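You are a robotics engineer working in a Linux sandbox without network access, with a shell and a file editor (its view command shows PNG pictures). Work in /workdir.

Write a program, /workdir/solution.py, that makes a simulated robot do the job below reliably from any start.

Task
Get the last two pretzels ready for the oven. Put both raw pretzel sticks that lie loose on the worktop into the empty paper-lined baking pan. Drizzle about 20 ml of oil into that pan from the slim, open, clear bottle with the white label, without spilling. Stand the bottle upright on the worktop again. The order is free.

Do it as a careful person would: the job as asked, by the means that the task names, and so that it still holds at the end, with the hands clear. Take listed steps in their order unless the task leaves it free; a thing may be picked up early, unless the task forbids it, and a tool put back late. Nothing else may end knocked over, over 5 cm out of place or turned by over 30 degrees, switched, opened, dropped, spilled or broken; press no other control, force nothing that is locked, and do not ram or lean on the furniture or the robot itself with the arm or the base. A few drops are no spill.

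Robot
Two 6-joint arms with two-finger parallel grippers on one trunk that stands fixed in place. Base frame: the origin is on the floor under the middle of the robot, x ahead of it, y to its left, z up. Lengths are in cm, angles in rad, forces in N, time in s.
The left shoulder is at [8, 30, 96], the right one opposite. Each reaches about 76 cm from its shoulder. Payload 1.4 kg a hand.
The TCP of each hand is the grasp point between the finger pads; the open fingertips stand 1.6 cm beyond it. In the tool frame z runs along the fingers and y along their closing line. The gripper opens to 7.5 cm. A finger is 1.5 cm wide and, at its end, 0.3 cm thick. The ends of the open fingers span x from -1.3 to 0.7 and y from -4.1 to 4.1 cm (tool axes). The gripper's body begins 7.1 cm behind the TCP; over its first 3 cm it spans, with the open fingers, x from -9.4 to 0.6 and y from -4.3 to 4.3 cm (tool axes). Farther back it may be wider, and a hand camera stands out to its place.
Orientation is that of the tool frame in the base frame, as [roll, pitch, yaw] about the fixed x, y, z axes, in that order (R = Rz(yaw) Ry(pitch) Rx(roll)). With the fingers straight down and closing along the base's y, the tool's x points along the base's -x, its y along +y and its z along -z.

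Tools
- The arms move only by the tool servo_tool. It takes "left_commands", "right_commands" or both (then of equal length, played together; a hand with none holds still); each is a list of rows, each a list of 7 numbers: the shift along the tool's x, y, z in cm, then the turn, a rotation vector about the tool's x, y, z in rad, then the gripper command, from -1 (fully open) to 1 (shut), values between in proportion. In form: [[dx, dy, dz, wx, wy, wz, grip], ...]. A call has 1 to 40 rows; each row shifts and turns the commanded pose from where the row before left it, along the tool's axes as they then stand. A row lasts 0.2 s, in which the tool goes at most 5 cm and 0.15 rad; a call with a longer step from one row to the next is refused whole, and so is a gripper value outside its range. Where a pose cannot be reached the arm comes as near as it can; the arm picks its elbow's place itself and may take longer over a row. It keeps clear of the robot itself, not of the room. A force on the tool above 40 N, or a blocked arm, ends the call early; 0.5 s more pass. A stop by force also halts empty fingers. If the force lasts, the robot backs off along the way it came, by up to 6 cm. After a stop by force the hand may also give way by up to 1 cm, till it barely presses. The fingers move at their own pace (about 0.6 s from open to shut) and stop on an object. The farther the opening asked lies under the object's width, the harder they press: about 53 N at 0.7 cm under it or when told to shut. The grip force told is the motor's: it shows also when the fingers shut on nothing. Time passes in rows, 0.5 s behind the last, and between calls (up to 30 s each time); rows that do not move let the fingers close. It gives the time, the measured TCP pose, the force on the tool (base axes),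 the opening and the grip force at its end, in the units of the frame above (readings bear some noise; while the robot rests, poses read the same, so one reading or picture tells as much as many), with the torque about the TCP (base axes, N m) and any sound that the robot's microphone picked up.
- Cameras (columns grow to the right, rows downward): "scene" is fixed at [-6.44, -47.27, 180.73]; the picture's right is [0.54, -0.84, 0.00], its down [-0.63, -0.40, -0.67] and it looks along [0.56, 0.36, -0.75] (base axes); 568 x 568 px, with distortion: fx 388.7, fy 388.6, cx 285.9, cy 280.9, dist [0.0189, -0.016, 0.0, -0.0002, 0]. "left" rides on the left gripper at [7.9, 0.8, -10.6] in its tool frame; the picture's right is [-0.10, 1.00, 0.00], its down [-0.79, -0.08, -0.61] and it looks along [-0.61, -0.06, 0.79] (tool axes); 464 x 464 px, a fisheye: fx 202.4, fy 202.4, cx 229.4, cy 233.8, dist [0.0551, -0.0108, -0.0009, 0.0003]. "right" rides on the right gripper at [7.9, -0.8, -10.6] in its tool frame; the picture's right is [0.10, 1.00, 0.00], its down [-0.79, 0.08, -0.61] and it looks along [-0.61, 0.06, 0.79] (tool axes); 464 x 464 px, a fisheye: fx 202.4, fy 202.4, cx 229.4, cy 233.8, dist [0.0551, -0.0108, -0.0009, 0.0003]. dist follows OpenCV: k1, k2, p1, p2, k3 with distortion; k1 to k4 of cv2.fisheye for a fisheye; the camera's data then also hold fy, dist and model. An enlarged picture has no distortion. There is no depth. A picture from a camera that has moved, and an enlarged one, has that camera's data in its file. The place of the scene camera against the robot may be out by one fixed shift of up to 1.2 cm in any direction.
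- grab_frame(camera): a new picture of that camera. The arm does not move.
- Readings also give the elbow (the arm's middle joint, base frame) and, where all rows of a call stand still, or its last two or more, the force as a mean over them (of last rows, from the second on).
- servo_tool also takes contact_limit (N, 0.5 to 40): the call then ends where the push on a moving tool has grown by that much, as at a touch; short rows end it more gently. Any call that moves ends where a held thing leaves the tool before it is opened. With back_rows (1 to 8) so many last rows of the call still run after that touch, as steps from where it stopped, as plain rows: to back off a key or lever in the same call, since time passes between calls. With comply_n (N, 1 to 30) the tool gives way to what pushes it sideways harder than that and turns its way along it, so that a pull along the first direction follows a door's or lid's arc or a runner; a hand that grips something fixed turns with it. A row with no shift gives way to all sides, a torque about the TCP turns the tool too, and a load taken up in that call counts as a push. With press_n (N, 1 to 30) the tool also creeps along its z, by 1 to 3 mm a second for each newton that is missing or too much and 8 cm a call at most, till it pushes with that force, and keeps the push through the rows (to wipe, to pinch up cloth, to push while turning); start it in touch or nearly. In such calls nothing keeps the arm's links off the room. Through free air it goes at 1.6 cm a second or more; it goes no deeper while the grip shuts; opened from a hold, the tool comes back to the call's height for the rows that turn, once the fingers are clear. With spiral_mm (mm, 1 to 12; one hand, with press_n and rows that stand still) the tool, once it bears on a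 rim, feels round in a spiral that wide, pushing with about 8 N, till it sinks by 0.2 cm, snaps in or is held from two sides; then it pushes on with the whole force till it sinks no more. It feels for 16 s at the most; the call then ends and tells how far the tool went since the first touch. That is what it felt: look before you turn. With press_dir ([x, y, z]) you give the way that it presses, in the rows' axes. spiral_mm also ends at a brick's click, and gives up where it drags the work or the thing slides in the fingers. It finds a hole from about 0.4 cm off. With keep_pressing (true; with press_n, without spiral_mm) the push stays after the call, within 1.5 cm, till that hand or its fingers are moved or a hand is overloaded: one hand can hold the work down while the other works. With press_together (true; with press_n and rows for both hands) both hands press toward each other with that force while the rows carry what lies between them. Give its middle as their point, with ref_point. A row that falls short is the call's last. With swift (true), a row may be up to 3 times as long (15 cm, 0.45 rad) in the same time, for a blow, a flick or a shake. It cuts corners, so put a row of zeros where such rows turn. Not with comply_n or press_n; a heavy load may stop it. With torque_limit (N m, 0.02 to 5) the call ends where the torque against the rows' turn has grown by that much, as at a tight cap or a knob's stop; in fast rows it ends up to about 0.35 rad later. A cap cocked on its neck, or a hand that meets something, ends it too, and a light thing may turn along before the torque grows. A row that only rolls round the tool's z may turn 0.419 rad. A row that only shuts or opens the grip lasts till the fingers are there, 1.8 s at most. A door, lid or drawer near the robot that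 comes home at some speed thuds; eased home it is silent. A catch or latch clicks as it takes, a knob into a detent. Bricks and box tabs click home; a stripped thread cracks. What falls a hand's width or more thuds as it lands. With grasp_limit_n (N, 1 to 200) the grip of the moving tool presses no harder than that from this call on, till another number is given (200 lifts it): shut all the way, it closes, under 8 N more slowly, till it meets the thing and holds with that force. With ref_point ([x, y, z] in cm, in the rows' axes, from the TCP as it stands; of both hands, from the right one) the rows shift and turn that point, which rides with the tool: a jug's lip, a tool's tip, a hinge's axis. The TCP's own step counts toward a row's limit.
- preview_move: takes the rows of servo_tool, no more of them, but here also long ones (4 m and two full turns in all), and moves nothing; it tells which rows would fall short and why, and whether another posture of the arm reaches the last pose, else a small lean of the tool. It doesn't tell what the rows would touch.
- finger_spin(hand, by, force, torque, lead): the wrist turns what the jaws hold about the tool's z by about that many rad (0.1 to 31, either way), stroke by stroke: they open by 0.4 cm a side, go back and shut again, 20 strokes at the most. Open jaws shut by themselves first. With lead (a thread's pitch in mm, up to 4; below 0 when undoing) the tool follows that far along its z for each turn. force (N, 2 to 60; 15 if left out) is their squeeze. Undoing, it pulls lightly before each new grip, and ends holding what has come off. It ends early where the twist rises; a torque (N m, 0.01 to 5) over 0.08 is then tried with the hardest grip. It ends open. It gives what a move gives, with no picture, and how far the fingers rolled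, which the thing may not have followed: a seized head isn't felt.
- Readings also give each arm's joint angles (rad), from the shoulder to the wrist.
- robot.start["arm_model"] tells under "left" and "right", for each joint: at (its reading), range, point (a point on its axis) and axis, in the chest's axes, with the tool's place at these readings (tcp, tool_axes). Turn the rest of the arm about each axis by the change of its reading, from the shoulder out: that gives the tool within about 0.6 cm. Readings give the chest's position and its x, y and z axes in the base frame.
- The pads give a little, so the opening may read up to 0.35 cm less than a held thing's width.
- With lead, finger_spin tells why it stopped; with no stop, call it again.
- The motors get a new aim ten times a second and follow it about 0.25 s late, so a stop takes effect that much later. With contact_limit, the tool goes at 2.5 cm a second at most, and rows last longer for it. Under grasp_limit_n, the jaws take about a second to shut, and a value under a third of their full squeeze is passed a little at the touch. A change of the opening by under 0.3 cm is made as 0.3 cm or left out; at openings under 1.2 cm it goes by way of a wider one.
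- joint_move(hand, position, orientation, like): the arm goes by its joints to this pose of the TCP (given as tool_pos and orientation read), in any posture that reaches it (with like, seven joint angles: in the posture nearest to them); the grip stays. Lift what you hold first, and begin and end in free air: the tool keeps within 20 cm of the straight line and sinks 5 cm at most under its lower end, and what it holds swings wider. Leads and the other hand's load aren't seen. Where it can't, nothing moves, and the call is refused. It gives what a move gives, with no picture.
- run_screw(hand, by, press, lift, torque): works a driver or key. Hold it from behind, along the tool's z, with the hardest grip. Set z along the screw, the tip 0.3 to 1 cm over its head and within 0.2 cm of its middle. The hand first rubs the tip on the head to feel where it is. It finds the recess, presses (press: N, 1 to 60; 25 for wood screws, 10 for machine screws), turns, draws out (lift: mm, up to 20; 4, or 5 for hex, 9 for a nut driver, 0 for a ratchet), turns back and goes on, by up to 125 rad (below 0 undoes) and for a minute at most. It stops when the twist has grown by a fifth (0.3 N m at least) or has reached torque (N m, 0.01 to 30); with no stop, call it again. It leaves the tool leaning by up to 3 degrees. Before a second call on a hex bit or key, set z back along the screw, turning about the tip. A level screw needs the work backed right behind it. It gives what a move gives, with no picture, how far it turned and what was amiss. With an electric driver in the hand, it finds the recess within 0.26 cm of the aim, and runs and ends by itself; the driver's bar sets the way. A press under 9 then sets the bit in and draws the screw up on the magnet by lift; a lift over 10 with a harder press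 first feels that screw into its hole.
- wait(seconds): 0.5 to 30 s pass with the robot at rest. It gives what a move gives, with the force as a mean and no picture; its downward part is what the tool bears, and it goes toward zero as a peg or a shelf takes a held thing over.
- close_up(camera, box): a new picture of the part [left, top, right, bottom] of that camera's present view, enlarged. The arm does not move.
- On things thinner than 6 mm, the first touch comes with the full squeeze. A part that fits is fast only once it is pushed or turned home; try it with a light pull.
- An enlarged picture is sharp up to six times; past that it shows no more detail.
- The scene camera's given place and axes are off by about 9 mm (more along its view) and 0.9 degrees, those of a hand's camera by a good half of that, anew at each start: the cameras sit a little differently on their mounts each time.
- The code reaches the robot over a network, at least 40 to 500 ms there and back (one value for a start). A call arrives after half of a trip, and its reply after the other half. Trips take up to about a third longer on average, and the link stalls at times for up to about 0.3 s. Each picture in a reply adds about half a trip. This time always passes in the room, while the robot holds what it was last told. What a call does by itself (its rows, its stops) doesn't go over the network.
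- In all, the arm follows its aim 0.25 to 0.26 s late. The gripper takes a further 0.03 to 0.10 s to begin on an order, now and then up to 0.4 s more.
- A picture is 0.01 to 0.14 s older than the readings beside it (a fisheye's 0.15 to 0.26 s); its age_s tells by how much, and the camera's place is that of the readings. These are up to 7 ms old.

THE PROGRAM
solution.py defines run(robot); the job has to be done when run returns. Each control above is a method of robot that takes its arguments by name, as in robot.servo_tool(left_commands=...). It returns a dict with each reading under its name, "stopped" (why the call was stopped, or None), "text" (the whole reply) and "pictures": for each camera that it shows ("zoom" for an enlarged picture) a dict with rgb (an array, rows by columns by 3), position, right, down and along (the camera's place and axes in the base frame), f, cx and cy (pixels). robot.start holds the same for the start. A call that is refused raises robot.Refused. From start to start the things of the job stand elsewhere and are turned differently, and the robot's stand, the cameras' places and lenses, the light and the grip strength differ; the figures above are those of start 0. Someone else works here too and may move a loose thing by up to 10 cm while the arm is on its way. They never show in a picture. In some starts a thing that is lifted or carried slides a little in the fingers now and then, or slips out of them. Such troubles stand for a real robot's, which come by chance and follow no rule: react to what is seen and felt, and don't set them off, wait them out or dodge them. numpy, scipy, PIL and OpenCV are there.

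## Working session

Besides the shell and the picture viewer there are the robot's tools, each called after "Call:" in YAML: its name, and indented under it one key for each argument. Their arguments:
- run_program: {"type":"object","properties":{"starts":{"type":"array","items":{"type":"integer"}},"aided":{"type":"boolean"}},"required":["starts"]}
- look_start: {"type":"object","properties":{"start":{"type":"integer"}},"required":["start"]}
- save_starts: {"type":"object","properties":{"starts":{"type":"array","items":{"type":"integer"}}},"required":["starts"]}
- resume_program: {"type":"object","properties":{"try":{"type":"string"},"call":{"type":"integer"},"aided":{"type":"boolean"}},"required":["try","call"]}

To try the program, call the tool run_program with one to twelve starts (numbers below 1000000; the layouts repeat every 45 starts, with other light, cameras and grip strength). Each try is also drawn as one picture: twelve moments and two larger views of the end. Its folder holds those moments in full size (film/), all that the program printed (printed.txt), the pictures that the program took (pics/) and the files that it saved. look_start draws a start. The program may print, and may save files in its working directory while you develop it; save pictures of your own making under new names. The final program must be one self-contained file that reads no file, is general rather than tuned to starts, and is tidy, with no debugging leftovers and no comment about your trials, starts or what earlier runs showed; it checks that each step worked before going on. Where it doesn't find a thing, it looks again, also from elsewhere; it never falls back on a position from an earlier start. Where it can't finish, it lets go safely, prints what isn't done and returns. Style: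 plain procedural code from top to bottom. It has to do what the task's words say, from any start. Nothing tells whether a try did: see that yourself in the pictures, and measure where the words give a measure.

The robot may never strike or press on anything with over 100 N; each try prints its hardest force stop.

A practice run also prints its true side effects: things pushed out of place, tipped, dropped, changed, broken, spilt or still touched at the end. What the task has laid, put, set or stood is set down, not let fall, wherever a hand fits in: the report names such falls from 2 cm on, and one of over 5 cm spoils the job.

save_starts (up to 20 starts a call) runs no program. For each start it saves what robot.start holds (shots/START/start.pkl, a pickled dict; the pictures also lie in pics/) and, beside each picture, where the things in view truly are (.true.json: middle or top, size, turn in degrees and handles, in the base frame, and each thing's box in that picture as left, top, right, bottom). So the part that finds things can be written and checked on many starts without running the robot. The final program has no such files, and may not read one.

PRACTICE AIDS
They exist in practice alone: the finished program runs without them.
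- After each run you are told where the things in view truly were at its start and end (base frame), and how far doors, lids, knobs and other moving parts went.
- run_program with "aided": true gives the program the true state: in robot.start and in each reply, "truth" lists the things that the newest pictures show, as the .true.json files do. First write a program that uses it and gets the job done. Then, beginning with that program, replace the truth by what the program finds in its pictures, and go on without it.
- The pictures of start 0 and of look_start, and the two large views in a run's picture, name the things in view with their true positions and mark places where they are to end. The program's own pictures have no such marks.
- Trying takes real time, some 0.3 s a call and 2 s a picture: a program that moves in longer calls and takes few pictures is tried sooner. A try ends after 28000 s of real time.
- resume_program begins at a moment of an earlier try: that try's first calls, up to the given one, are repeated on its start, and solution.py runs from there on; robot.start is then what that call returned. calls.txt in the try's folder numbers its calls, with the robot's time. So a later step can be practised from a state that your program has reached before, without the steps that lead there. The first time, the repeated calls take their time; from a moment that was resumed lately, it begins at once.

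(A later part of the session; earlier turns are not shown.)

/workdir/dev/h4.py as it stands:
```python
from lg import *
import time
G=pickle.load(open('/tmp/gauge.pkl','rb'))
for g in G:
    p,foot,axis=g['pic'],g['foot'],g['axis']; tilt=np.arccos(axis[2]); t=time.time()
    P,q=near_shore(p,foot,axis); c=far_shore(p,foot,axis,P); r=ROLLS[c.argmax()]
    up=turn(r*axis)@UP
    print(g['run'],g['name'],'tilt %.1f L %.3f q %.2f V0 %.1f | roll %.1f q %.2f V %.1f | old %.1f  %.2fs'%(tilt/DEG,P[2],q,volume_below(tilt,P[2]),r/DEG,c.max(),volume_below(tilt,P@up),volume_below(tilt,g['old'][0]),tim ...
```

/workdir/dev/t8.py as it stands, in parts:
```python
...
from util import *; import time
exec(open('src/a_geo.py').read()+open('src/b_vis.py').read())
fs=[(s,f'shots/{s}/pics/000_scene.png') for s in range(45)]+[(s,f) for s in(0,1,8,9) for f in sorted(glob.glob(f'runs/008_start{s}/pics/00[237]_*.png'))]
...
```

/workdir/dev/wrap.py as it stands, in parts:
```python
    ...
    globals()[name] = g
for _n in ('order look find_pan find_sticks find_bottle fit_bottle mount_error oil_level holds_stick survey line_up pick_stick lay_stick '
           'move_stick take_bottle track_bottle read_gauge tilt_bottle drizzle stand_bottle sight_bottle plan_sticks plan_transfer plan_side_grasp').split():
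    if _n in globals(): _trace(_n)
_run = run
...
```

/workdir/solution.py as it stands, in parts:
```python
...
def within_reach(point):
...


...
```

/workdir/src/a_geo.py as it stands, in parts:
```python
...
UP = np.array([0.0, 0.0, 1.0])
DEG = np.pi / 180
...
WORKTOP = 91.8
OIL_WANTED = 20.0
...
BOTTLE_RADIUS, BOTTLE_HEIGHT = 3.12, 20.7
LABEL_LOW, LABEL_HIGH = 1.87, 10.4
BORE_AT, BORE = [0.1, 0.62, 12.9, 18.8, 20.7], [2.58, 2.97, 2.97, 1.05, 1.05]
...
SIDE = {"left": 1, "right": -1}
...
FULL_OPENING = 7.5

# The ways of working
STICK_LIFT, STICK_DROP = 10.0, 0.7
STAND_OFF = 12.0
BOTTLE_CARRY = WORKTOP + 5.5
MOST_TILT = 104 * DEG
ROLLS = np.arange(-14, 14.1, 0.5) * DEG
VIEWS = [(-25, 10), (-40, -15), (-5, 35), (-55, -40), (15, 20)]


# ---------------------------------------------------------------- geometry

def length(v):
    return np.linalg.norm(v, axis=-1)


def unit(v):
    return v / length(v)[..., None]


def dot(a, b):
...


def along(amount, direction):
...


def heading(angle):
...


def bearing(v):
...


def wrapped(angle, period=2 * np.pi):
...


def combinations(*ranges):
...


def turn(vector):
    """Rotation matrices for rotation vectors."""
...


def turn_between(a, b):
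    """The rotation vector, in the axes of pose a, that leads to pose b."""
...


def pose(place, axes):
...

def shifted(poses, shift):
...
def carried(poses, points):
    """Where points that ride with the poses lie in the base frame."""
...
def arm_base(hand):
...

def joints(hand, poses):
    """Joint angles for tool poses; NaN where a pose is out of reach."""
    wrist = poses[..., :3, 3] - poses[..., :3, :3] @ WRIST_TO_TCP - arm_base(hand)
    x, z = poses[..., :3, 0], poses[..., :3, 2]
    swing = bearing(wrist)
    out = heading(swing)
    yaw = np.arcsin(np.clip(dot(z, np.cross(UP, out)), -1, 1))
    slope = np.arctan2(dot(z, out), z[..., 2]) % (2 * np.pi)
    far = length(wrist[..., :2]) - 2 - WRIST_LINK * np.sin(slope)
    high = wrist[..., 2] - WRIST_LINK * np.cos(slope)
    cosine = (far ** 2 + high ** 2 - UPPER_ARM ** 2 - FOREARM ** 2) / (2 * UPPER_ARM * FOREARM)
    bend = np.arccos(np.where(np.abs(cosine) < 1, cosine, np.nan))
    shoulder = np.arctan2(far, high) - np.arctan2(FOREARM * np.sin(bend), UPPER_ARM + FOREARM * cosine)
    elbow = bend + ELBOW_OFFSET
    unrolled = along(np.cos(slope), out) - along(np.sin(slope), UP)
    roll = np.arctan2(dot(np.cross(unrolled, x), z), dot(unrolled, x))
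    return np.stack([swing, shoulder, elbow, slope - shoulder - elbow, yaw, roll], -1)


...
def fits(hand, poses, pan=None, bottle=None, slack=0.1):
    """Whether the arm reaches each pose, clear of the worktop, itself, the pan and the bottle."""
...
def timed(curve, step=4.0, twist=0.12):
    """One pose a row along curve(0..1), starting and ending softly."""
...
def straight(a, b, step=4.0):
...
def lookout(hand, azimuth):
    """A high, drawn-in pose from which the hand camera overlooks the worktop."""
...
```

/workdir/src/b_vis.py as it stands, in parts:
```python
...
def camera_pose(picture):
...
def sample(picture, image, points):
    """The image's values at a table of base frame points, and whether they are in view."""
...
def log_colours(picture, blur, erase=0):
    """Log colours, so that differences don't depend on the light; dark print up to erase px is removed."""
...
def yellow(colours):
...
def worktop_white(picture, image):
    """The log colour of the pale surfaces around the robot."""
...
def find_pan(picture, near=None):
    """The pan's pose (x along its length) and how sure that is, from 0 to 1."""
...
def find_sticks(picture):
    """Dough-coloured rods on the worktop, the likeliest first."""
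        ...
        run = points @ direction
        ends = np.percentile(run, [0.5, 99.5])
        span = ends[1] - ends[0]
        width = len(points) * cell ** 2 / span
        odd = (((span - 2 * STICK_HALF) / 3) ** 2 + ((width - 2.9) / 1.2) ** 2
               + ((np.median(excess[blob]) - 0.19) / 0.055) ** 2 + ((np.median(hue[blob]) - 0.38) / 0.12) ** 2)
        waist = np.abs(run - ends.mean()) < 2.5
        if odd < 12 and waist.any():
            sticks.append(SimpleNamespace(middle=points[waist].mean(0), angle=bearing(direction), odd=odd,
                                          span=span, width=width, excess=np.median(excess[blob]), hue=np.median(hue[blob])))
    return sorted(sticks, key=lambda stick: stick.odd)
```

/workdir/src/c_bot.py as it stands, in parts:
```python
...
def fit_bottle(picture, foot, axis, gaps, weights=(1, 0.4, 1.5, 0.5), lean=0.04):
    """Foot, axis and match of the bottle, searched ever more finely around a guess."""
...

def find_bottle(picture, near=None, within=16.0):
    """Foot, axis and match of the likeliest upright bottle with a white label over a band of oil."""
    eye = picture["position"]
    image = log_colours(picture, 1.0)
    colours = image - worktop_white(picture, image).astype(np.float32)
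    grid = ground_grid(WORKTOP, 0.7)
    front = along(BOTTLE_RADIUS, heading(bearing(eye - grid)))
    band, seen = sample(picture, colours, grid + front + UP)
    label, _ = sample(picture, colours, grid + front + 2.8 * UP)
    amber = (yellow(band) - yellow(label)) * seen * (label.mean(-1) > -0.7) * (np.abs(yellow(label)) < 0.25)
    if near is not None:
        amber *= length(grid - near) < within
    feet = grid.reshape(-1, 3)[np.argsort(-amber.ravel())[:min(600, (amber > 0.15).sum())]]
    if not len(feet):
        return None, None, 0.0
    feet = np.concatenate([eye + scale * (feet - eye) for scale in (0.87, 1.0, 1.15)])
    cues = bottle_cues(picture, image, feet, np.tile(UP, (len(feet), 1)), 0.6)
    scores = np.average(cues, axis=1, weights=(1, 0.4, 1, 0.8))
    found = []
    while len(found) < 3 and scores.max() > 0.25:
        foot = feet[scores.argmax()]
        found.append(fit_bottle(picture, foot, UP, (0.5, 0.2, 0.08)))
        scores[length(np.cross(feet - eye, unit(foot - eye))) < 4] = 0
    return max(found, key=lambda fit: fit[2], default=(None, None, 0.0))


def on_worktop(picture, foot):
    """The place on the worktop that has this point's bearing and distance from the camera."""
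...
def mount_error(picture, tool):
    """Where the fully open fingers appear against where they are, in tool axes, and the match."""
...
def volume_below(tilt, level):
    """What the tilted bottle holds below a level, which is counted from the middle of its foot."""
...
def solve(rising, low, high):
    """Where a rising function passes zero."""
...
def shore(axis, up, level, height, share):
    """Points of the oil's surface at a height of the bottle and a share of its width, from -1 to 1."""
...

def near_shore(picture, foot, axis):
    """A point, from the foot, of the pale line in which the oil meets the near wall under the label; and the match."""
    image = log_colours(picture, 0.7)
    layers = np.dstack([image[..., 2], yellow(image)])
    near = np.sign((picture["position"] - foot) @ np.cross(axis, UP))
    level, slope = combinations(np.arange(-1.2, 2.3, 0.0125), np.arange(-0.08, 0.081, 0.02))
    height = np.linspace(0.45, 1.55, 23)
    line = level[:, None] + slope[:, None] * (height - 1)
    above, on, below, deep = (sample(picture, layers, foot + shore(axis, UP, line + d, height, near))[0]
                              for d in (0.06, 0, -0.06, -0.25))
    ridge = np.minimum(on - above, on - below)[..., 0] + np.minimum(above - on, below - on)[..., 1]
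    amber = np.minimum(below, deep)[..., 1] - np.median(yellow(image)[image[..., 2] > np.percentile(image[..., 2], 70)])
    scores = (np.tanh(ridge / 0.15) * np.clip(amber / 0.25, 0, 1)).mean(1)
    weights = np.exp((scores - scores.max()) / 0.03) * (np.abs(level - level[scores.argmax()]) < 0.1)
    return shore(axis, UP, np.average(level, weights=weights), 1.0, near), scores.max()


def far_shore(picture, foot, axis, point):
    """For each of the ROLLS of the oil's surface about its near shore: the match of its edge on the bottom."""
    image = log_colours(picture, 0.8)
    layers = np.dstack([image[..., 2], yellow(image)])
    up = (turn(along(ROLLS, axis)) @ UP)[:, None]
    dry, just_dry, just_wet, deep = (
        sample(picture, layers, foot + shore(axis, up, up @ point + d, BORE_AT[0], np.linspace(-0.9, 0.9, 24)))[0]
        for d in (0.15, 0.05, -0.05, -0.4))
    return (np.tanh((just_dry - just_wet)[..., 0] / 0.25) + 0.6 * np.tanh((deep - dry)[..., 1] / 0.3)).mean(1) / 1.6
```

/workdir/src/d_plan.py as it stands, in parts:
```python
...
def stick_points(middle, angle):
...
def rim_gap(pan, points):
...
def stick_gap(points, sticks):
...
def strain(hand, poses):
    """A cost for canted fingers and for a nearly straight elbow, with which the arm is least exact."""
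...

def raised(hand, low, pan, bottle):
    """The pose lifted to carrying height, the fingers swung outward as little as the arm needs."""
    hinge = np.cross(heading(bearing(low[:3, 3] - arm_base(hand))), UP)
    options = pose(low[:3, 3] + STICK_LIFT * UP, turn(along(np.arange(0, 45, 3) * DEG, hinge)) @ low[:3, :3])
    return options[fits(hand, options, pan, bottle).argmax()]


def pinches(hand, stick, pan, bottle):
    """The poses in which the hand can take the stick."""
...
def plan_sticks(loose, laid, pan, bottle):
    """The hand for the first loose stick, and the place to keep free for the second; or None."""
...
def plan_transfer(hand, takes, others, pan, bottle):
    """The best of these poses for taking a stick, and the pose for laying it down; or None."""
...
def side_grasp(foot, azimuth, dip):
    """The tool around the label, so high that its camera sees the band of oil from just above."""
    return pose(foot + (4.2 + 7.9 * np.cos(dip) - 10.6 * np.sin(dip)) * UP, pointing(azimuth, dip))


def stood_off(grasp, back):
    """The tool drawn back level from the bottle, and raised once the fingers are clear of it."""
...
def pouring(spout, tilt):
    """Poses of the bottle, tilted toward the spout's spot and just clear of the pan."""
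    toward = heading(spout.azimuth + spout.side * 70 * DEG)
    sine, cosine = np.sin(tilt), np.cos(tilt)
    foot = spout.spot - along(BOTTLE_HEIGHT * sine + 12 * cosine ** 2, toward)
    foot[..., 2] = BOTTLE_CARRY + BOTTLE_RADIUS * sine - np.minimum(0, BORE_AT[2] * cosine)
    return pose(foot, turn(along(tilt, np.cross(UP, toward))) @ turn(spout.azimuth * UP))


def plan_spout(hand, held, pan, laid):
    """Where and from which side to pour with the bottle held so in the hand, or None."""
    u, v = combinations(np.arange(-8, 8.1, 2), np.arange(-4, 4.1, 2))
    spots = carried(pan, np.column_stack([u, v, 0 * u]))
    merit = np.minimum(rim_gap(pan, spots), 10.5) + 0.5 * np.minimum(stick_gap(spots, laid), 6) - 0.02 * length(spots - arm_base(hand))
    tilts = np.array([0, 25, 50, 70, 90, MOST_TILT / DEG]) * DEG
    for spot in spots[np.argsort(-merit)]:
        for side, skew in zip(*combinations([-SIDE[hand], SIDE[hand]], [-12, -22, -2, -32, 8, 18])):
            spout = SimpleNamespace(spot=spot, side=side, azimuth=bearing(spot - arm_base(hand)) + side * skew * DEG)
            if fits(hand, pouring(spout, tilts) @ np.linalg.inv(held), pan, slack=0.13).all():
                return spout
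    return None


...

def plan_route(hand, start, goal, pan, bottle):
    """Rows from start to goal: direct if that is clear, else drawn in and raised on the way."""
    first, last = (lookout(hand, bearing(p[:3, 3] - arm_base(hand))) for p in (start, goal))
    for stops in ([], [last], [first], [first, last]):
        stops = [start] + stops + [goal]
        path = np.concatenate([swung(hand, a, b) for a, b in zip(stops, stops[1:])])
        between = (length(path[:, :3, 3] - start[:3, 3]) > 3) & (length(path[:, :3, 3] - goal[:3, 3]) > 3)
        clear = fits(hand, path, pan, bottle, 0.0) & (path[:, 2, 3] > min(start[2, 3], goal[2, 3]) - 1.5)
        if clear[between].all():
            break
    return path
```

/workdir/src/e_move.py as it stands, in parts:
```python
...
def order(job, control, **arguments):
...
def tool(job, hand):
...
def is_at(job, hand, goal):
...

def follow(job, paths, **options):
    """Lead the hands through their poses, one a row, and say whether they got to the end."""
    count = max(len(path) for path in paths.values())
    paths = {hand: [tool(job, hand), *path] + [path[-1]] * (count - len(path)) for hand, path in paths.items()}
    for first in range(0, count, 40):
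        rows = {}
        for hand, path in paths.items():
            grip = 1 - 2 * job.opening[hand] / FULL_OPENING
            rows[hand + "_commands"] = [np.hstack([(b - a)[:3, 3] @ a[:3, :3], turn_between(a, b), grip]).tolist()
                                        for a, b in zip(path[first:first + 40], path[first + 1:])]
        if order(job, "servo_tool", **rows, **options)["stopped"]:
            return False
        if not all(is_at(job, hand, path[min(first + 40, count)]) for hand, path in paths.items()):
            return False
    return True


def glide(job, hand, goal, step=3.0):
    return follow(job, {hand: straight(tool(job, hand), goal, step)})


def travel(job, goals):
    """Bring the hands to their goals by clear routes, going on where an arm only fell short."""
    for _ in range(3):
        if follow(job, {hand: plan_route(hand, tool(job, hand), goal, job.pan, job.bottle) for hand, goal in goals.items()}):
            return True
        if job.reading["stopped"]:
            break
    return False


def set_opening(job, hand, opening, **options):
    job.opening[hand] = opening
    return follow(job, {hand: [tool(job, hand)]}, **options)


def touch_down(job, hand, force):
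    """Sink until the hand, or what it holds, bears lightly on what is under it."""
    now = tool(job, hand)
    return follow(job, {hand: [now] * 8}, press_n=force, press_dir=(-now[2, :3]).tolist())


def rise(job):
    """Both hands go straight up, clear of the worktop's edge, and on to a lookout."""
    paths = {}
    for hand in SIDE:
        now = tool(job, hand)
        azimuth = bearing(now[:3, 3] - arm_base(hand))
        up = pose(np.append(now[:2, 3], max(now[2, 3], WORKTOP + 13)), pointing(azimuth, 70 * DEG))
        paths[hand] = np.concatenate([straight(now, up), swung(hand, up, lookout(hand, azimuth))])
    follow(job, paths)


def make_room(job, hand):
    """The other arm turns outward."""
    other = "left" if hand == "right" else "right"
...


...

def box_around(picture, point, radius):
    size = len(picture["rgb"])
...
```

View /workdir/start0/pics/000_scene.png

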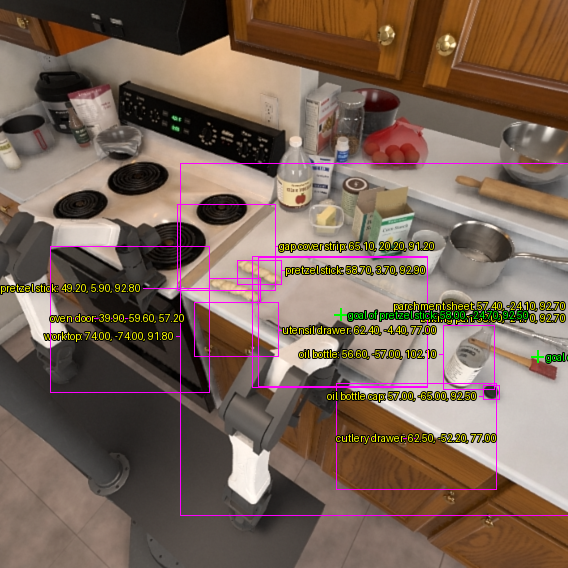

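```bash
cd /workdir && python3 - <<'E'
import re
def sub(path,old,new):
    s=open(path).read(); assert s.count(old)==1,(path,old,s.count(old)); open(path,'w').write(s.replace(old,new))
def between(path,a,b,new):
    s=open(path).read(); i=s.index(a); j=s.index(b,i) if b else len(s); open(path,'w').write(s[:i]+new+s[j:])
between('src/a_geo.py','# The ways of working','\n\n# ------','''# The ways of working
VIEWS = np.array([(15, -10), (0, -35), (35, 10), (-15, -55), (55, -20)]) * DEG
STICK_LIFT, STICK_DROP = 10.0, 0.8
ASTRIDE, BESIDE, PINCHED, RELEASED = 5.4, 3.4, 1.25, 4.2
DOUGH_GRIP, BOTTLE_GRIP = 4, 30
STAND_OFF, BOTTLE_LIFT = 12.0, 5.5
GAUGE_TILTS, MOST_TILT = np.array([68, 74, 80]) * DEG, 104 * DEG
ROLLS = np.arange(-14, 14.1, 0.5) * DEG
PORTION_TIME = 3.0
''')
sub('src/b_vis.py','''odd=odd,
                                          span=span, width=width, excess=np.median(excess[blob]), hue=np.median(hue[blob])))''','odd=odd))')
# bottle candidates
sub('src/c_bot.py','''def find_bottle(picture, near=None, within=16.0):
    """Foot, axis and match of the likeliest upright bottle with a white label over a band of oil."""''','''def find_bottles(picture, near=None):
    """Foot, axis and match of upright bottles with a white label over a band of oil, the likeliest first."""''')
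sub('src/c_bot.py','''    if near is not None:
        amber *= length(grid - near) < within
''','''    amber *= within_reach(grid, 8) if near is None else length(grid - near) < 16
''')
sub('src/c_bot.py','        return None, None, 0.0\n','        return []\n')
sub('src/c_bot.py','    return max(found, key=lambda fit: fit[2], default=(None, None, 0.0))','    return sorted(found, key=lambda fit: -fit[2])')
between('src/c_bot.py','def near_shore','def far_shore','''def near_shore(picture, foot, axis):
    """Where, from the foot, a pale line parts the olive surface from the amber oil at the near wall; and the match."""
    image = log_colours(picture, 0.7)
    tint = yellow(image) - np.median(yellow(image)[image[..., 2] > np.percentile(image[..., 2], 70)])
    layers = np.dstack([image[..., 2] - tint, tint, image[..., 0] - image[..., 1]])
    near = np.sign((picture["position"] - foot) @ np.cross(axis, UP))
    level, slope = combinations(np.arange(-1.2, 2.3, 0.0125), np.arange(-0.08, 0.081, 0.02))
    height = np.linspace(0.45, 1.55, 23)
    line = level[:, None] + slope[:, None] * (height - 1)
    above, on, below, deep = (sample(picture, layers, foot + shore(axis, UP, line + d, height, near))[0]
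                              for d in (0.06, 0, -0.06, -0.25))
    pale = np.tanh((on - np.maximum(above, below))[..., 0] / 0.15)
    redder = np.tanh((below - above)[..., 2] / 0.1)
    amber = np.clip(np.minimum(below, deep)[..., 1] / 0.25, 0, 1)
    scores = ((pale + redder) * amber).mean(1) / 2
    weights = np.exp((scores - scores.max()) / 0.03) * (np.abs(level - level[scores.argmax()]) < 0.1)
    return shore(axis, UP, np.average(level, weights=weights), 1.0, near), scores.max()


''')
open('src/c_bot.py','a').write('''

def label_print(picture, bottle):
    """The fine detail on the near side of the label, by which any sliding in the fingers shows."""
    image = log_colours(picture, 1.0)[..., 2]
    around, height = np.meshgrid(np.pi + np.linspace(-0.7, 0.7, 100), LABEL_LOW + np.linspace(-0.06, 3.0, 90))
    points = carried(bottle, BOTTLE_RADIUS * heading(around) + along(height, UP))
    return sample(picture, image - cv2.GaussianBlur(image, (0, 0), 4), points)[0].ravel()


def head_of(volume, tilt):
    """How far the oil stands above the lip."""
    level = solve(lambda guess: volume_below(tilt, guess) - volume, -10, 20)
    return level - BOTTLE_HEIGHT * np.cos(tilt) + BORE[-1] * np.sin(tilt)


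def outflow(volume, tilt):
    """What runs over the lip in the time of one portion."""
    head = head_of(volume, tilt)
    fall = (head - head_of(volume - 10, tilt)) / 10
    poured = 0.0
    for _ in range(30):
        poured += 13 * max(0, head - fall * poured - 0.27) ** 2.2 * PORTION_TIME / 30
    return poured

''')
sub('src/a_geo.py','def joints(hand','''def within_reach(points, spare=0):
    return np.minimum(*(length(points - arm_base(hand)) for hand in SIDE)) < 72 + spare


def joints(hand''')
# planning
sub('src/d_plan.py','def raised(hand','''def backed(poses, height):
    """The tool lifted within the plane midway between its fingers."""
    up = UP - poses[2, 1] * poses[:3, 1]
    return shifted(poses, height * up / up[2])


def raised(hand''')
sub('src/d_plan.py','(4.2 + 7.9 * np.cos(dip) - 10.6 * np.sin(dip)) * UP','along(3.9 + 7.9 * np.cos(dip) - 10.6 * np.sin(dip), UP)')
sub('src/d_plan.py','foot[..., 2] = BOTTLE_CARRY + BOTTLE_RADIUS * sine - np.minimum(0, BORE_AT[2] * cosine)','foot[..., 2] = spout.spot[2] + BOTTLE_LIFT + BOTTLE_RADIUS * sine - np.minimum(0, 17 * cosine)')
between('src/d_plan.py','def plan_spout','def plan_route','''def plan_spout(hand, held, pan, laid, sides=(-1, 1)):
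    """Where and from which side to pour with the bottle held so in the hand, or None."""
    u, v = combinations(np.arange(-8, 8.1, 2), np.arange(-4, 4.1, 2))
    spots = carried(pan, np.column_stack([u, v, 0 * u]))
    merit = (np.minimum(rim_gap(pan, spots), 10.5) + 0.5 * np.minimum(stick_gap(spots, laid), 6)
             - 0.02 * length(spots - arm_base(hand)))
    tilts = np.append(np.array([0, 25, 50, 70, 90]) * DEG, MOST_TILT)
    for side in np.array(sides) * SIDE[hand]:
        for spot in spots[np.argsort(-merit)]:
            for skew in np.array([-12, -22, -2, -32, 8, 18]) * DEG:
                spout = SimpleNamespace(spot=spot, side=side, azimuth=bearing(spot - arm_base(hand)) + side * skew)
                if fits(hand, pouring(spout, tilts) @ np.linalg.inv(held), pan, slack=0.13).all():
                    return spout
    return None


def plan_side_grasp(foot, pan, laid):
    """Hand, azimuth and dip for taking the bottle so that it can be poured from, or None."""
    choices = []
    for hand in SIDE:
        for skew, dip in zip(*combinations(np.arange(-50, 51, 10) * DEG, np.arange(20, 4, -5) * DEG)):
            azimuth = bearing(foot - arm_base(hand)) + skew
            grasp = side_grasp(foot, azimuth, dip)
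            way = np.concatenate([stood_off(grasp, [-1.5, 3, 6, 9, STAND_OFF]), [shifted(grasp, BOTTLE_LIFT * UP)]])
            if fits(hand, way, pan).all():
                near_pan = max(0, 11 + rim_gap(pan, carried(way[:3], [[7.9, 0, -10.6]])).max())
                cost = abs(skew) / 0.26 - dip / 0.09 + length(foot - arm_base(hand)) / 10 + near_pan / 2
                choices.append((cost + 3 * strain(hand, way[0]), hand, azimuth, dip))
    for _, hand, azimuth, dip in sorted(choices):
        if plan_spout(hand, np.linalg.inv(side_grasp(foot, azimuth, dip)) @ pose(foot, turn(azimuth * UP)), pan, laid):
            return hand, azimuth, dip
    return None


''')
# moving
between('src/e_move.py','def follow','def rise','''def follow(job, paths, **options):
    """Lead the hands through their poses, one a row, and say whether they got to the end."""
    paths = {hand: [tool(job, hand), *straight(tool(job, hand), path[0]), *path[1:]] for hand, path in paths.items()}
    count = max(len(path) for path in paths.values()) - 1
    paths = {hand: path + path[-1:] * (count + 1 - len(path)) for hand, path in paths.items()}
    for first in range(0, count, 40):
        rows = {}
        for hand, path in paths.items():
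            grip = 1 - 2 * job.opening[hand] / FULL_OPENING
            rows[hand + "_commands"] = [np.hstack([(b - a)[:3, 3] @ a[:3, :3], turn_between(a, b), grip]).tolist()
                                        for a, b in zip(path[first:first + 40], path[first + 1:])]
        if order(job, "servo_tool", **rows, **options)["stopped"]:
            return False
        if not all(is_at(job, hand, path[min(first + 40, count)]) for hand, path in paths.items()):
            return False
    return True


def persist(job, paths):
    """Follow paths(), taking them up anew where an arm only fell short or the held thing shifted."""
    for _ in range(3):
        if follow(job, paths()):
            return True
        if job.reading["stopped"] and "left the tool" not in job.reading["stopped"]:
            break
    return False


def glide(job, hand, goal, step=3.0):
    return persist(job, lambda: {hand: straight(tool(job, hand), goal, step)})


def travel(job, goals):
    """Bring the hands to their goals by clear routes."""
    return persist(job, lambda: {hand: plan_route(hand, tool(job, hand), goal, job.pan, job.bottle)
                                 for hand, goal in goals.items()})


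def set_opening(job, hand, opening, rows=1, **options):
    job.opening[hand] = opening
    return follow(job, {hand: [tool(job, hand)] * rows}, **options)


def touch_down(job, hand, force, rows, direction):
    """Sink until the hand, or what it holds, bears lightly on what is under it."""
    now = tool(job, hand)
    follow(job, {hand: [now] * rows}, press_n=force, press_dir=(unit(direction) @ now[:3, :3]).tolist())


''')
between('src/e_move.py','def make_room','def box_around','''def facing_pan(job, hand, offset, inward=45 * DEG):
    """The lookout toward the pan, turned by the offset, and not too far toward the other arm."""
    toward = -SIDE[hand] * 15 * DEG if job.pan is None else bearing(job.pan[:3, 3] - arm_base(hand))
    return lookout(hand, SIDE[hand] * np.clip(SIDE[hand] * (toward + offset), -inward, 50 * DEG))


def other(hand):
    return "left" if hand == "right" else "right"


def make_room(job, hand):
    """The other arm keeps out of the way, and watches the pan."""
    travel(job, {other(hand): facing_pan(job, other(hand), 0.0, 18 * DEG)})


def look(job, camera, box=None):
    """A new picture, or an enlarged part of the view, with the camera's place corrected for its mount."""
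    if box is None:
        picture = order(job, "grab_frame", camera=camera)["pictures"][camera]
    else:
        picture = order(job, "close_up", camera=camera, box=box)["pictures"]["zoom"]
    shift = job.mount.get(camera, np.zeros(3))
    if camera in SIDE:
        shift = tool(job, camera)[:3, :3] @ shift
    return dict(picture, camera=camera, position=picture["position"] - shift)


''')
E
cat > src/f_job.py <<'E'
# ---------------------------------------------------------------- looking the worktop over

def same_pan(a, b, within):
    twist = wrapped(bearing(a[:3, 0]) - bearing(b[:3, 0]), np.pi)
    return length(a[:3, 3] - b[:3, 3]) < within and abs(twist) < 0.25


def agreed_pan(sightings):
    """The mean pose of the sightings that back each other best, or None."""
    groups = [[(pan, sure) for pan, sure in sightings if sure > 0 and same_pan(pan, first, 9)]
              for first, _ in sightings]
    group = max(groups, key=lambda members: sum(sure for _, sure in members))
    if sum(sure for _, sure in group) < 0.4:
        return None
    pans, weights = np.array([pan for pan, _ in group]), np.array([sure for _, sure in group]) ** 2
    yaw = bearing(weights @ heading(2 * bearing(pans[:, :3, 0]))) / 2
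    return pose(np.average(pans[:, :3, 3], axis=0, weights=weights), turn(yaw * UP))


def watch_pan(job, pictures):
    """Follow the pan, and what lies in it, with new pictures; says whether they show it."""
    sightings = [find_pan(picture, job.pan) for picture in pictures]
    pan = agreed_pan(sightings)
    if pan is None:
        return False
    if same_pan(pan, job.pan, 4.5):
        job.pan = agreed_pan(sightings + [(job.pan, 0.6)])
    else:
        for stick in job.laid:
            stick.middle = stick.middle + (pan - job.pan)[:3, 3]
        job.pan = pan
    return True


def settle_pan(job, pictures):
    """Find the pan afresh, and align the scene camera with what all cameras agree on."""
    sightings = [find_pan(picture) for picture in pictures]
    job.pan = agreed_pan(sightings)
    pan, sure = sightings[-1]
    if job.pan is not None and sure > 0.25 and same_pan(pan, job.pan, 9):
        shift = (pan - job.pan)[:3, 3]
        job.mount["scene"] = job.mount.get("scene", 0) + shift
        pictures[-1]["position"] = pictures[-1]["position"] - shift
    return job.pan is not None


def survey(job, view):
    """Pictures from both lookouts and from the scene camera; None if they don't show the pan."""
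    travel(job, {hand: facing_pan(job, hand, offset) for hand, offset in zip(SIDE, VIEWS[view % len(VIEWS)])})
    pictures = [look(job, camera) for camera in ("right", "left", "scene")]
    for picture in pictures[:2]:
        hand = picture["camera"]
        if hand not in job.mount:
            shift, match = mount_error(picture, tool(job, hand))
            if match > 0.55:
                job.mount[hand] = shift
    job.settled = (job.settled and watch_pan(job, pictures)) or settle_pan(job, pictures)
    return pictures if job.settled else None


def lies_in(pan, stick):
    return rim_gap(pan, stick_points(stick.middle, stick.angle)[1:-1]).min() > 0


def loose_sticks(job, pictures):
    """The sticks that are yet to be laid, the likeliest first."""
    views = [[stick for stick in find_sticks(picture) if within_reach(stick.middle)] for picture in pictures]
    inside = max(([stick for stick in sticks if lies_in(job.pan, stick) and stick.odd < 6] for sticks in views), key=len)
    if len(inside) > len(job.laid):
        job.laid = inside[:2]

    def doubt(stick):
        return stick.odd + 3 * sum(length(stick.middle - place) < 5 for place in job.missed)

    views = [sorted((stick for stick in sticks if rim_gap(job.pan, stick.middle) < 3 and not lies_in(job.pan, stick)),
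                    key=doubt)[:2 - len(job.laid)] for sticks in views]
    return max(views, key=lambda sticks: sum(1 / (3 + doubt(stick)) for stick in sticks))


def sight_bottle(job, picture, near=None):
    """Foot and axis of the bottle, confirmed in an enlarged picture; or None."""
    for foot, axis, match in find_bottles(picture, near):
        if match > 0.3 and abs(foot[2] - WORKTOP) < 14:
            enlarged = look(job, picture["camera"], box_around(picture, foot + 5 * axis, 8))
            foot, axis, match = fit_bottle(enlarged, foot, axis, (0.3, 0.12, 0.05))
            if match > 0.46:
                return foot, axis
    return None


def locate_bottle(job, pictures):
    """Note where the bottle stands; says whether a hand's camera shows it."""
    for picture in pictures[:2]:
        found = sight_bottle(job, picture)
        if found:
            job.bottle = on_worktop(picture, found[0])
            return True
    return False


# ---------------------------------------------------------------- the sticks

def spot_stick(picture, place, within):
    """The stick that lies nearest to the place, or None."""
    sticks = [stick for stick in find_sticks(picture) if length(stick.middle - place) < within]
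    return min(sticks, key=lambda stick: length(stick.middle - place) + stick.odd / 2, default=None)


def line_up(job, hand, stick, kept):
    """Bring the open fingers close over the stick; gives the pose for taking it, the stick and its picture, or None."""
    for _ in range(5):
        plan = plan_transfer(hand, pinches(hand, stick, job.pan, job.bottle), job.laid + kept, job.pan, job.bottle)
        if plan is None or not travel(job, {hand: raised(hand, plan[0], job.pan, job.bottle)}):
            return None
        take = plan[0]
        near = np.clip(WORKTOP + 14 - carried(take, [[7.9, 0, -10.6]])[0, 2], 4.0, STICK_LIFT)
        for allowed in (3.0, 2.0):
            picture = look(job, hand)
            seen = spot_stick(picture, stick.middle, 16)
            if seen is None or lies_in(job.pan, seen):
                return None
            twist = wrapped(seen.angle - stick.angle, np.pi)
            miss = length(seen.middle - stick.middle) + 5 * abs(twist)
            take = pose(seen.middle, turn(twist * UP)) @ shifted(take, -stick.middle)
            stick = seen
            if miss > allowed or not fits(hand, take, job.pan, job.bottle, 0.05):
                break
            if allowed < 3:
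                return take, stick, picture
            over = backed(take, near)
            job.opening[hand] = ASTRIDE
            if not glide(job, hand, over if fits(hand, over, slack=0.05) else raised(hand, take, job.pan, job.bottle)):
                return None
    return None


def feel_worktop(job, hand, take, start, rows):
    """How much higher than expected the fingertips meet the worktop, by the arm's readings."""
    take = backed(take, abs(take[2, 1]) * (job.opening[hand] - BESIDE) / 2)
    if not glide(job, hand, backed(take, start)):
        return np.inf
    touch_down(job, hand, 2, rows, (take - backed(take, 1))[:3, 3])
    return tool(job, hand)[2, 3] - take[2, 3]


def pick_stick(job, hand, take, stick, picture):
    """Set the fingertips on the worktop astride the stick's middle and pinch it gently; gives the arm's sag, or None."""
    glide(job, hand, backed(take, 3.5))
    sag = feel_worktop(job, hand, take, 2.2, 14)
    if sag > 2.6:
        return None
    seen = spot_stick(dict(picture, position=picture["position"] - sag * UP), stick.middle, 5) or stick
    take = shifted(take, seen.middle - stick.middle + sag * UP)
    glide(job, hand, backed(take, 1.2))
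    job.opening[hand] = BESIDE
    sag += feel_worktop(job, hand, take, 0.8, 9)
    if sag > 2.6:
        return None
    job.opening[hand] = PINCHED
    for _ in range(2):
        if follow(job, {hand: [shifted(tool(job, hand), 0.1 * UP)] * 9}, grasp_limit_n=DOUGH_GRIP):
            break
    return sag if holds_stick(job, hand, look(job, hand)) else None


def holds_stick(job, hand, picture):
    """Whether there is dough between the fingertips."""
    image = log_colours(picture, 1.0)
    x, y = combinations([0.5, 1.0, 1.5, 2.0], [-0.3, 0, 0.3])
    colours, _ = sample(picture, image, carried(tool(job, hand), np.column_stack([x, y, 0 * x]))[None])
    return 0.11 < np.median(yellow(colours - worktop_white(picture, image))) < 0.85


def carry_stick(job, hand, take, kept):
    """Bring the stick over a free place in the pan; gives the pose for laying it, or None."""
    for _ in range(3):
        plan = plan_transfer(hand, take[None], job.laid + kept, job.pan, job.bottle)
        if plan is None or not travel(job, {hand: raised(hand, plan[1], job.pan, job.bottle)}):
            return None
        pan, picture = job.pan, look(job, hand)
        if not holds_stick(job, hand, picture):
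            return None
        watch_pan(job, [picture, look(job, other(hand)), look(job, "scene")])
        if same_pan(pan, job.pan, 1.5):
            return plan[1]
    return None


def put_down(job, hand, low):
    """Lower the stick till it lies, open the fingers and lift them clear."""
    glide(job, hand, shifted(low, 1.5 * UP))
    glide(job, hand, low, 1.5)
    set_opening(job, hand, RELEASED, 3, grasp_limit_n=200)
    glide(job, hand, backed(tool(job, hand), 3.0))
    job.opening[hand] = FULL_OPENING
    glide(job, hand, raised(hand, low, job.pan, job.bottle))


def move_stick(job, loose):
    """One try at bringing the first of the loose sticks into the pan."""
    plan = plan_sticks(loose, job.laid, job.pan, job.bottle)
    if plan is None:
        return False
    hand, kept = plan
    make_room(job, hand)
    lined_up = line_up(job, hand, loose[0], kept)
    if lined_up is None:
        return False
    take = lined_up[0]
    sag = pick_stick(job, hand, *lined_up)
    if sag is None:
        set_opening(job, hand, ASTRIDE, 2, grasp_limit_n=200)
        glide(job, hand, backed(tool(job, hand), 3.0))
        glide(job, hand, raised(hand, take, job.pan, job.bottle))
        return False
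    glide(job, hand, raised(hand, take, job.pan, job.bottle), 2.0)
    lay = carry_stick(job, hand, take, kept)
    if lay is None:
        if holds_stick(job, hand, look(job, hand)) and travel(job, {hand: raised(hand, take, job.pan, job.bottle)}):
            put_down(job, hand, shifted(take, (sag + STICK_DROP) * UP))
        return False
    put_down(job, hand, shifted(lay, (sag + STICK_DROP) * UP))
    stick = spot_stick(look(job, hand), lay[:3, 3], 6)
    if stick is None or not lies_in(job.pan, stick):
        return False
    job.laid.append(stick)
    return True


def lay_sticks(job):
    view = 0
    for _ in range(9):
        pictures = survey(job, view)
        if pictures:
            loose = loose_sticks(job, pictures)
            if loose:
                locate_bottle(job, pictures)
                if not move_stick(job, loose):
                    job.missed.append(loose[0].middle)
                    view += 1
                job.opening = dict.fromkeys(SIDE, FULL_OPENING)
        if len(job.laid) == 2:
            return
        view += not (pictures and loose)


# ---------------------------------------------------------------- taking and returning the bottle

def standing(foot, axis, azimuth):
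    """The pose of a bottle with this foot and axis, its x toward the azimuth."""
    y = unit(np.cross(axis, heading(azimuth)))
    return pose(foot, np.column_stack([np.cross(y, axis), y, axis]))


def holds_bottle(job, hand):
    return abs(job.reading[hand + "_opening"] - 2 * BOTTLE_RADIUS) < 0.7


def track_bottle(job, hold):
    """An enlarged picture of the held bottle's foot, and the bottle's pose; notes any sliding in the fingers."""
    picture = look(job, hold.hand, hold.box)
    camera = camera_pose(picture)
    bottle = camera @ hold.seen
    if hold.label is None or np.corrcoef(label_print(picture, bottle), hold.label)[0, 1] < 0.9:
        foot, axis, match = max((fit_bottle(picture, bottle[:3, 3], bottle[:3, 2], gaps, (1, 0, 1.5, 0), lean)
                                 for gaps, lean in (((0.1, 0.04), 0.02), ((0.6, 0.25, 0.1, 0.04), 0.06))),
                                key=lambda fit: fit[2])
        if match > 0.38:
            bottle = pose(foot, turn(np.cross(bottle[:3, 2], axis)) @ bottle[:3, :3])
            hold.seen, hold.label = np.linalg.inv(camera) @ bottle, label_print(picture, bottle)
    hold.held = np.linalg.inv(tool(job, hold.hand)) @ bottle
    return picture, bottle


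def close_in(job, hand, azimuth, dip):
    """Bring the open fingers around the bottle, looking at each step; gives the bottle's pose, or None."""
    grasp = side_grasp(job.bottle, azimuth, dip)
    if not travel(job, {hand: stood_off(grasp, STAND_OFF)}):
        return None
    for ahead, allowed in ((6.0, 3.0), (2.5, 1.8), (0.0, 1.2)):
        found = sight_bottle(job, look(job, hand), job.bottle)
        if found is None:
            job.bottle_seen = False
            break
        bottle = standing(*found, azimuth)
        aim = bottle @ side_grasp(np.zeros(3), 0.0, dip)
        aim[2, 3] = np.clip(aim[2, 3], grasp[2, 3] - 0.5, grasp[2, 3] + 1)
        job.bottle = np.append(aim[:2, 3], WORKTOP)
        if length(aim[:3, 3] - grasp[:3, 3]) > allowed or not fits(hand, stood_off(aim, -0.7), slack=0.04):
            break
        grasp = aim
        if not (glide(job, hand, stood_off(grasp, ahead + 0.5), 2.0) and glide(job, hand, stood_off(grasp, ahead))):
            break
    else:
        return bottle
    back_away(job, hand, grasp)
    return None


def back_away(job, hand, grasp):
    """Draw the open fingers back from the bottle."""
    if dot((grasp - tool(job, hand))[:3, 3], heading(bearing(grasp[:3, 2]))) < 6:
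        glide(job, hand, stood_off(grasp, 6), 2.0)
    glide(job, hand, stood_off(grasp, STAND_OFF))


def let_go(job, hand):
    set_opening(job, hand, FULL_OPENING)
    back_away(job, hand, tool(job, hand))


def take_bottle(job):
    """Grip the bottle around its label; gives the hold, or None."""
    for _ in range(4):
        plan = job.bottle_seen and plan_side_grasp(job.bottle, job.pan, job.laid)
        if not plan:
            break
        hand = plan[0]
        make_room(job, hand)
        bottle = close_in(job, *plan)
        if bottle is None:
            continue
        set_opening(job, hand, 0.0, 6, grasp_limit_n=BOTTLE_GRIP)
        if not holds_bottle(job, hand):
            let_go(job, hand)
            continue
        picture = look(job, hand)
        hold = SimpleNamespace(hand=hand, label=None, seen=np.linalg.inv(camera_pose(picture)) @ bottle,
                               box=box_around(picture, carried(bottle, [1.7 * UP])[0], 4.8))
        hold.home = track_bottle(job, hold)[1]
        return hold
    return None


def carry_bottle(job, hold, bottle):
    """Lead the held bottle straight to this pose, and see how it sits in the fingers there."""
    arrived = glide(job, hold.hand, bottle @ np.linalg.inv(hold.held)) and holds_bottle(job, hold.hand)
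    track_bottle(job, hold)
    return arrived


def stand_bottle(job, hold):
    """Set the bottle down where it stood and let go; says whether it is seen standing."""
    if holds_bottle(job, hold.hand):
        for height in (BOTTLE_LIFT, 2.5):
            carry_bottle(job, hold, shifted(hold.home, height * UP))
        glide(job, hold.hand, shifted(hold.home, 0.8 * UP) @ np.linalg.inv(hold.held))
        touch_down(job, hold.hand, 3, 10, -UP)
    let_go(job, hold.hand)
    return sight_bottle(job, look(job, hold.hand), hold.home[:3, 3]) is not None


# ---------------------------------------------------------------- pouring

def tilt_of(job, hold):
    return np.arccos(np.clip((tool(job, hold.hand) @ hold.held)[2, 2], -1, 1))


def tilting(hold, first, last, twist=0.11):
    """The tool's way that takes the bottle from one tilt to another over the spout's spot."""
    return timed(lambda s: pouring(hold.spout, first + s * (last - first)) @ np.linalg.inv(hold.held), twist=twist)


def tilt_bottle(job, hold, tilt):
    arrived = persist(job, lambda: {hold.hand: tilting(hold, tilt_of(job, hold), tilt)})
    return arrived and holds_bottle(job, hold.hand)


def pour_portion(job, hold, tilt, rest):
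    """Tip the bottle to the tilt for the time of a portion and back to rest, in one move."""
    if not tilt_bottle(job, hold, tilt - 8 * DEG):
        return False
    tipping = tilting(hold, tilt_of(job, hold), tilt, 0.07)
    staying = tipping[-1:].repeat(round(PORTION_TIME / 0.2) - 2, 0)
    path = np.concatenate([tipping, staying, tilting(hold, tilt, rest)])
    return follow(job, {hold.hand: path}) or tilt_bottle(job, hold, rest)


def read_gauge(job, hold, tilts):
    """The bottle's axis and the oil's near shore, at the first of these tilts that shows it; or None."""
    for tilt in tilts:
        if abs(tilt_of(job, hold) - tilt) > 4 * DEG and not tilt_bottle(job, hold, tilt):
            break
        order(job, "wait", seconds=1.2)
        picture, bottle = track_bottle(job, hold)
        foot, axis = bottle[:3, 3], bottle[:3, 2]
        point, match = near_shore(picture, foot, axis)
        if match > 0.42:
            hold.roll_scores = hold.roll_scores + far_shore(picture, foot, axis, point)
            return SimpleNamespace(axis=axis, point=point, match=match, tilt=tilt)
    return None


def content(hold, gauge):
    """What the bottle holds, allowing for the error in the hand's pitch that all gaugings show."""
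    up = turn(ROLLS[hold.roll_scores.argmax()] * gauge.axis) @ UP
    return volume_below(np.arccos(gauge.axis[2]), gauge.point @ up)


def over_pan(job, hold):
    """Whether the spout's spot still lies well within the pan."""
    watch_pan(job, [look(job, other(hold.hand)), look(job, "scene")])
    return rim_gap(job.pan, hold.spout.spot) > 6


def drizzle(job, hold):
    """Pour in portions, gauging what is left in the bottle after each and learning how it flows."""
    hold.roll_scores = -0.3 * (ROLLS / ROLLS[-1]) ** 2
    gauges = [gauge for gauge in (read_gauge(job, hold, [tilt]) for tilt in GAUGE_TILTS) if gauge]
    if not gauges:
        return
    rest = max(gauges, key=lambda gauge: min(gauge.match, 0.6)).tilt
    tilts = [rest, *GAUGE_TILTS]
    first = gauge = read_gauge(job, hold, tilts)
    before, lead, most = job.poured, 0.0, 4.0
    for _ in range(9):
        missing = OIL_WANTED - job.poured
        if gauge is None or missing < 1.3 or not over_pan(job, hold):
            break
        volume, aim = content(hold, gauge), min(most, missing, 0.5 * missing + 2)
        tilt = solve(lambda t: outflow(volume, t + lead) - aim, 70 * DEG, MOST_TILT)
        job.poured += aim
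        gauge = pour_portion(job, hold, tilt, rest) and read_gauge(job, hold, tilts) or None
        if gauge:
            job.poured = before + content(hold, first) - content(hold, gauge)
            portion = max(job.poured - OIL_WANTED + missing, 0.3)
            lead = solve(lambda e: outflow(volume, tilt + e) - portion, -12 * DEG, 12 * DEG)
            most = 4.0 + 2 * portion


def oil_missing(job):
    return OIL_WANTED - job.poured > 2.5


def use_bottle(job):
    """One try at pouring the oil and standing the bottle back."""
    hold = take_bottle(job)
    if hold is None:
        return
    lifted = carry_bottle(job, hold, shifted(hold.home, BOTTLE_LIFT * UP))
    for sides in ((-1, 1), (-1, 1), (1, -1)):
        hold.spout = lifted and oil_missing(job) and plan_spout(hold.hand, hold.held, job.pan, job.laid, sides)
        if not hold.spout:
            break
        hold.spout.spot[2] += np.clip(hold.home[2, 3] - WORKTOP, 0, 2.5)
        if not carry_bottle(job, hold, pouring(hold.spout, np.array(0.0))):
            break
        if over_pan(job, hold):
            drizzle(job, hold)
            tilt_bottle(job, hold, 0.0)
    job.bottle_stands = stand_bottle(job, hold)


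def pour_oil(job):
    for view in range(1, 7):
        pictures = survey(job, view)
        job.bottle_seen = bool(pictures) and locate_bottle(job, pictures)
        if job.bottle_seen:
            job.bottle_stands = True
            if oil_missing(job):
                use_bottle(job)
        if job.bottle_stands and not oil_missing(job):
            return


# ---------------------------------------------------------------- the job

def run(robot):
    job = SimpleNamespace(robot=robot, reading=robot.start, opening=dict.fromkeys(SIDE, FULL_OPENING), mount={},
                          pan=None, settled=False, laid=[], missed=[], bottle=None, bottle_stands=True, poured=0.0)
    job.pan = agreed_pan([find_pan(dict(robot.start["pictures"]["scene"], camera="scene"))])
    rise(job)
    lay_sticks(job)
    pour_oil(job)
    travel(job, {hand: lookout(hand, 0.0) for hand in SIDE})

    print("Sticks laid in the pan: %d. Oil poured: %.1f ml." % (len(job.laid), job.poured))
    if len(job.laid) < 2:
        print("Not done: %d of the two sticks could not be laid in the pan." % (2 - len(job.laid)))
    if oil_missing(job):
        print("Not done: about %.0f ml of oil are still missing." % (OIL_WANTED - job.poured))
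    if not job.bottle_stands:
        print("Not done: the bottle was not seen standing upright again.")
E
python3 - <<'E'
s=open('/workdir/dev/wrap.py').read()
i=s.index("for _n in ("); j=s.index("    if _n in globals()")
s=s[:i]+"""for _n in ('order look find_pan find_sticks find_bottles fit_bottle mount_error near_shore far_shore holds_stick survey line_up pick_stick feel_worktop carry_stick put_down '
           'move_stick take_bottle close_in track_bottle read_gauge tilt_bottle pour_portion drizzle stand_bottle sight_bottle plan_sticks plan_transfer plan_side_grasp watch_pan settle_pan loose_sticks').split():
"""+s[j:]
open('/workdir/dev/wrap.py','w').write(s)
E
./mk.sh; python3 dev/h4.py | awk 'NR%2==1' | cut -c1-90
```

```text
1419 solution.py
0 213 tilt 67.1 L 0.616 q 0.89 V0 63.8 | roll -8.0 q 0.78 V 81.9 | old 80.8  0.16s
0 218 tilt 73.8 L 0.071 q 0.82 V0 61.7 | roll -7.5 q 0.75 V 82.0 | old 82.9  0.14s
0 223 tilt 79.7 L -0.511 q 0.75 V0 59.0 | roll -8.0 q 0.69 V 84.8 | old 84.8  0.13s
0 229 tilt 68.6 L 0.487 q 0.88 V0 62.8 | roll -8.0 q 0.70 V 81.5 | old 81.5  0.16s
0 236 tilt 68.5 L -0.116 q 0.73 V0 38.0 | roll -8.0 q 0.73 V 52.7 | old 52.9  0.14s
1 239 tilt 67.0 L 1.509 q 0.69 V0 109.5 | roll 3.0 q 0.41 V 102.0 | old 122.9  0.15s
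1 244 tilt 67.0 L 1.508 q 0.67 V0 109.5 | roll 3.0 q 0.41 V 102.0 | old 127.3  0.14s
1 248 tilt 67.0 L 1.508 q 0.67 V0 109.6 | roll 3.0 q 0.41 V 102.1 | old 130.5  0.16s
1 253 tilt 73.4 L 0.975 q 0.79 V0 113.3 | roll 3.0 q 0.49 V 103.6 | old 103.8  0.13s
1 258 tilt 73.6 L 0.951 q 0.81 V0 113.0 | roll 3.0 q 0.49 V 103.3 | old 103.8  0.13s
1 263 tilt 80.1 L 0.302 q 0.80 V0 118.3 | roll 3.0 q 0.63 V 106.6 | old 99.5  0.14s
1 267 tilt 80.1 L 0.302 q 0.79 V0 118.7 | roll 3.5 q 0.63 V 105.0 | old 101.0  0.13s
1 271 tilt 80.1 L 0.301 q 0.80 V0 118.8 | roll 3.5 q 0.63 V 105.2 | old 102.4  0.14s
5 265 tilt 67.1 L 0.725 q 0.83 V0 68.8 | roll -5.0 q 0.87 V 80.2 | old 80.5  0.14s
5 271 tilt 73.9 L 0.174 q 0.75 V0 67.3 | roll -5.0 q 0.84 V 81.1 | old 81.8  0.15s
5 276 tilt 79.6 L -0.371 q 0.69 V0 66.8 | roll -5.0 q 0.78 V 83.3 | old 84.1  0.14s
5 281 tilt 68.9 L 0.574 q 0.79 V0 67.9 | roll -5.0 q 0.86 V 79.9 | old 80.3  0.13s
5 289 tilt 68.3 L 0.122 q 0.74 V0 46.5 | roll -5.0 q 0.86 V 56.4 | old 56.2  0.12s
9 148 tilt 67.1 L 1.395 q 0.57 V0 103.4 | roll 0.0 q 0.68 V 103.4 | old 65.3  0.13s
9 154 tilt 73.9 L 0.770 q 0.95 V0 103.1 | roll 1.0 q 0.80 V 106.4 | old 98.6  0.13s
9 159 tilt 79.9 L 0.132 q 0.95 V0 103.7 | roll -7.5 q 0.62 V 76.8 | old 76.2  0.14s
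9 165 tilt 68.3 L 1.277 q 0.80 V0 102.7 | roll 1.0 q 0.77 V 105.3 | old 74.3  0.13s
9 173 tilt 68.2 L -0.383 q 0.72 V0 28.8 | roll 1.0 q 0.88 V 30.2 | old 30.8  0.14s
```

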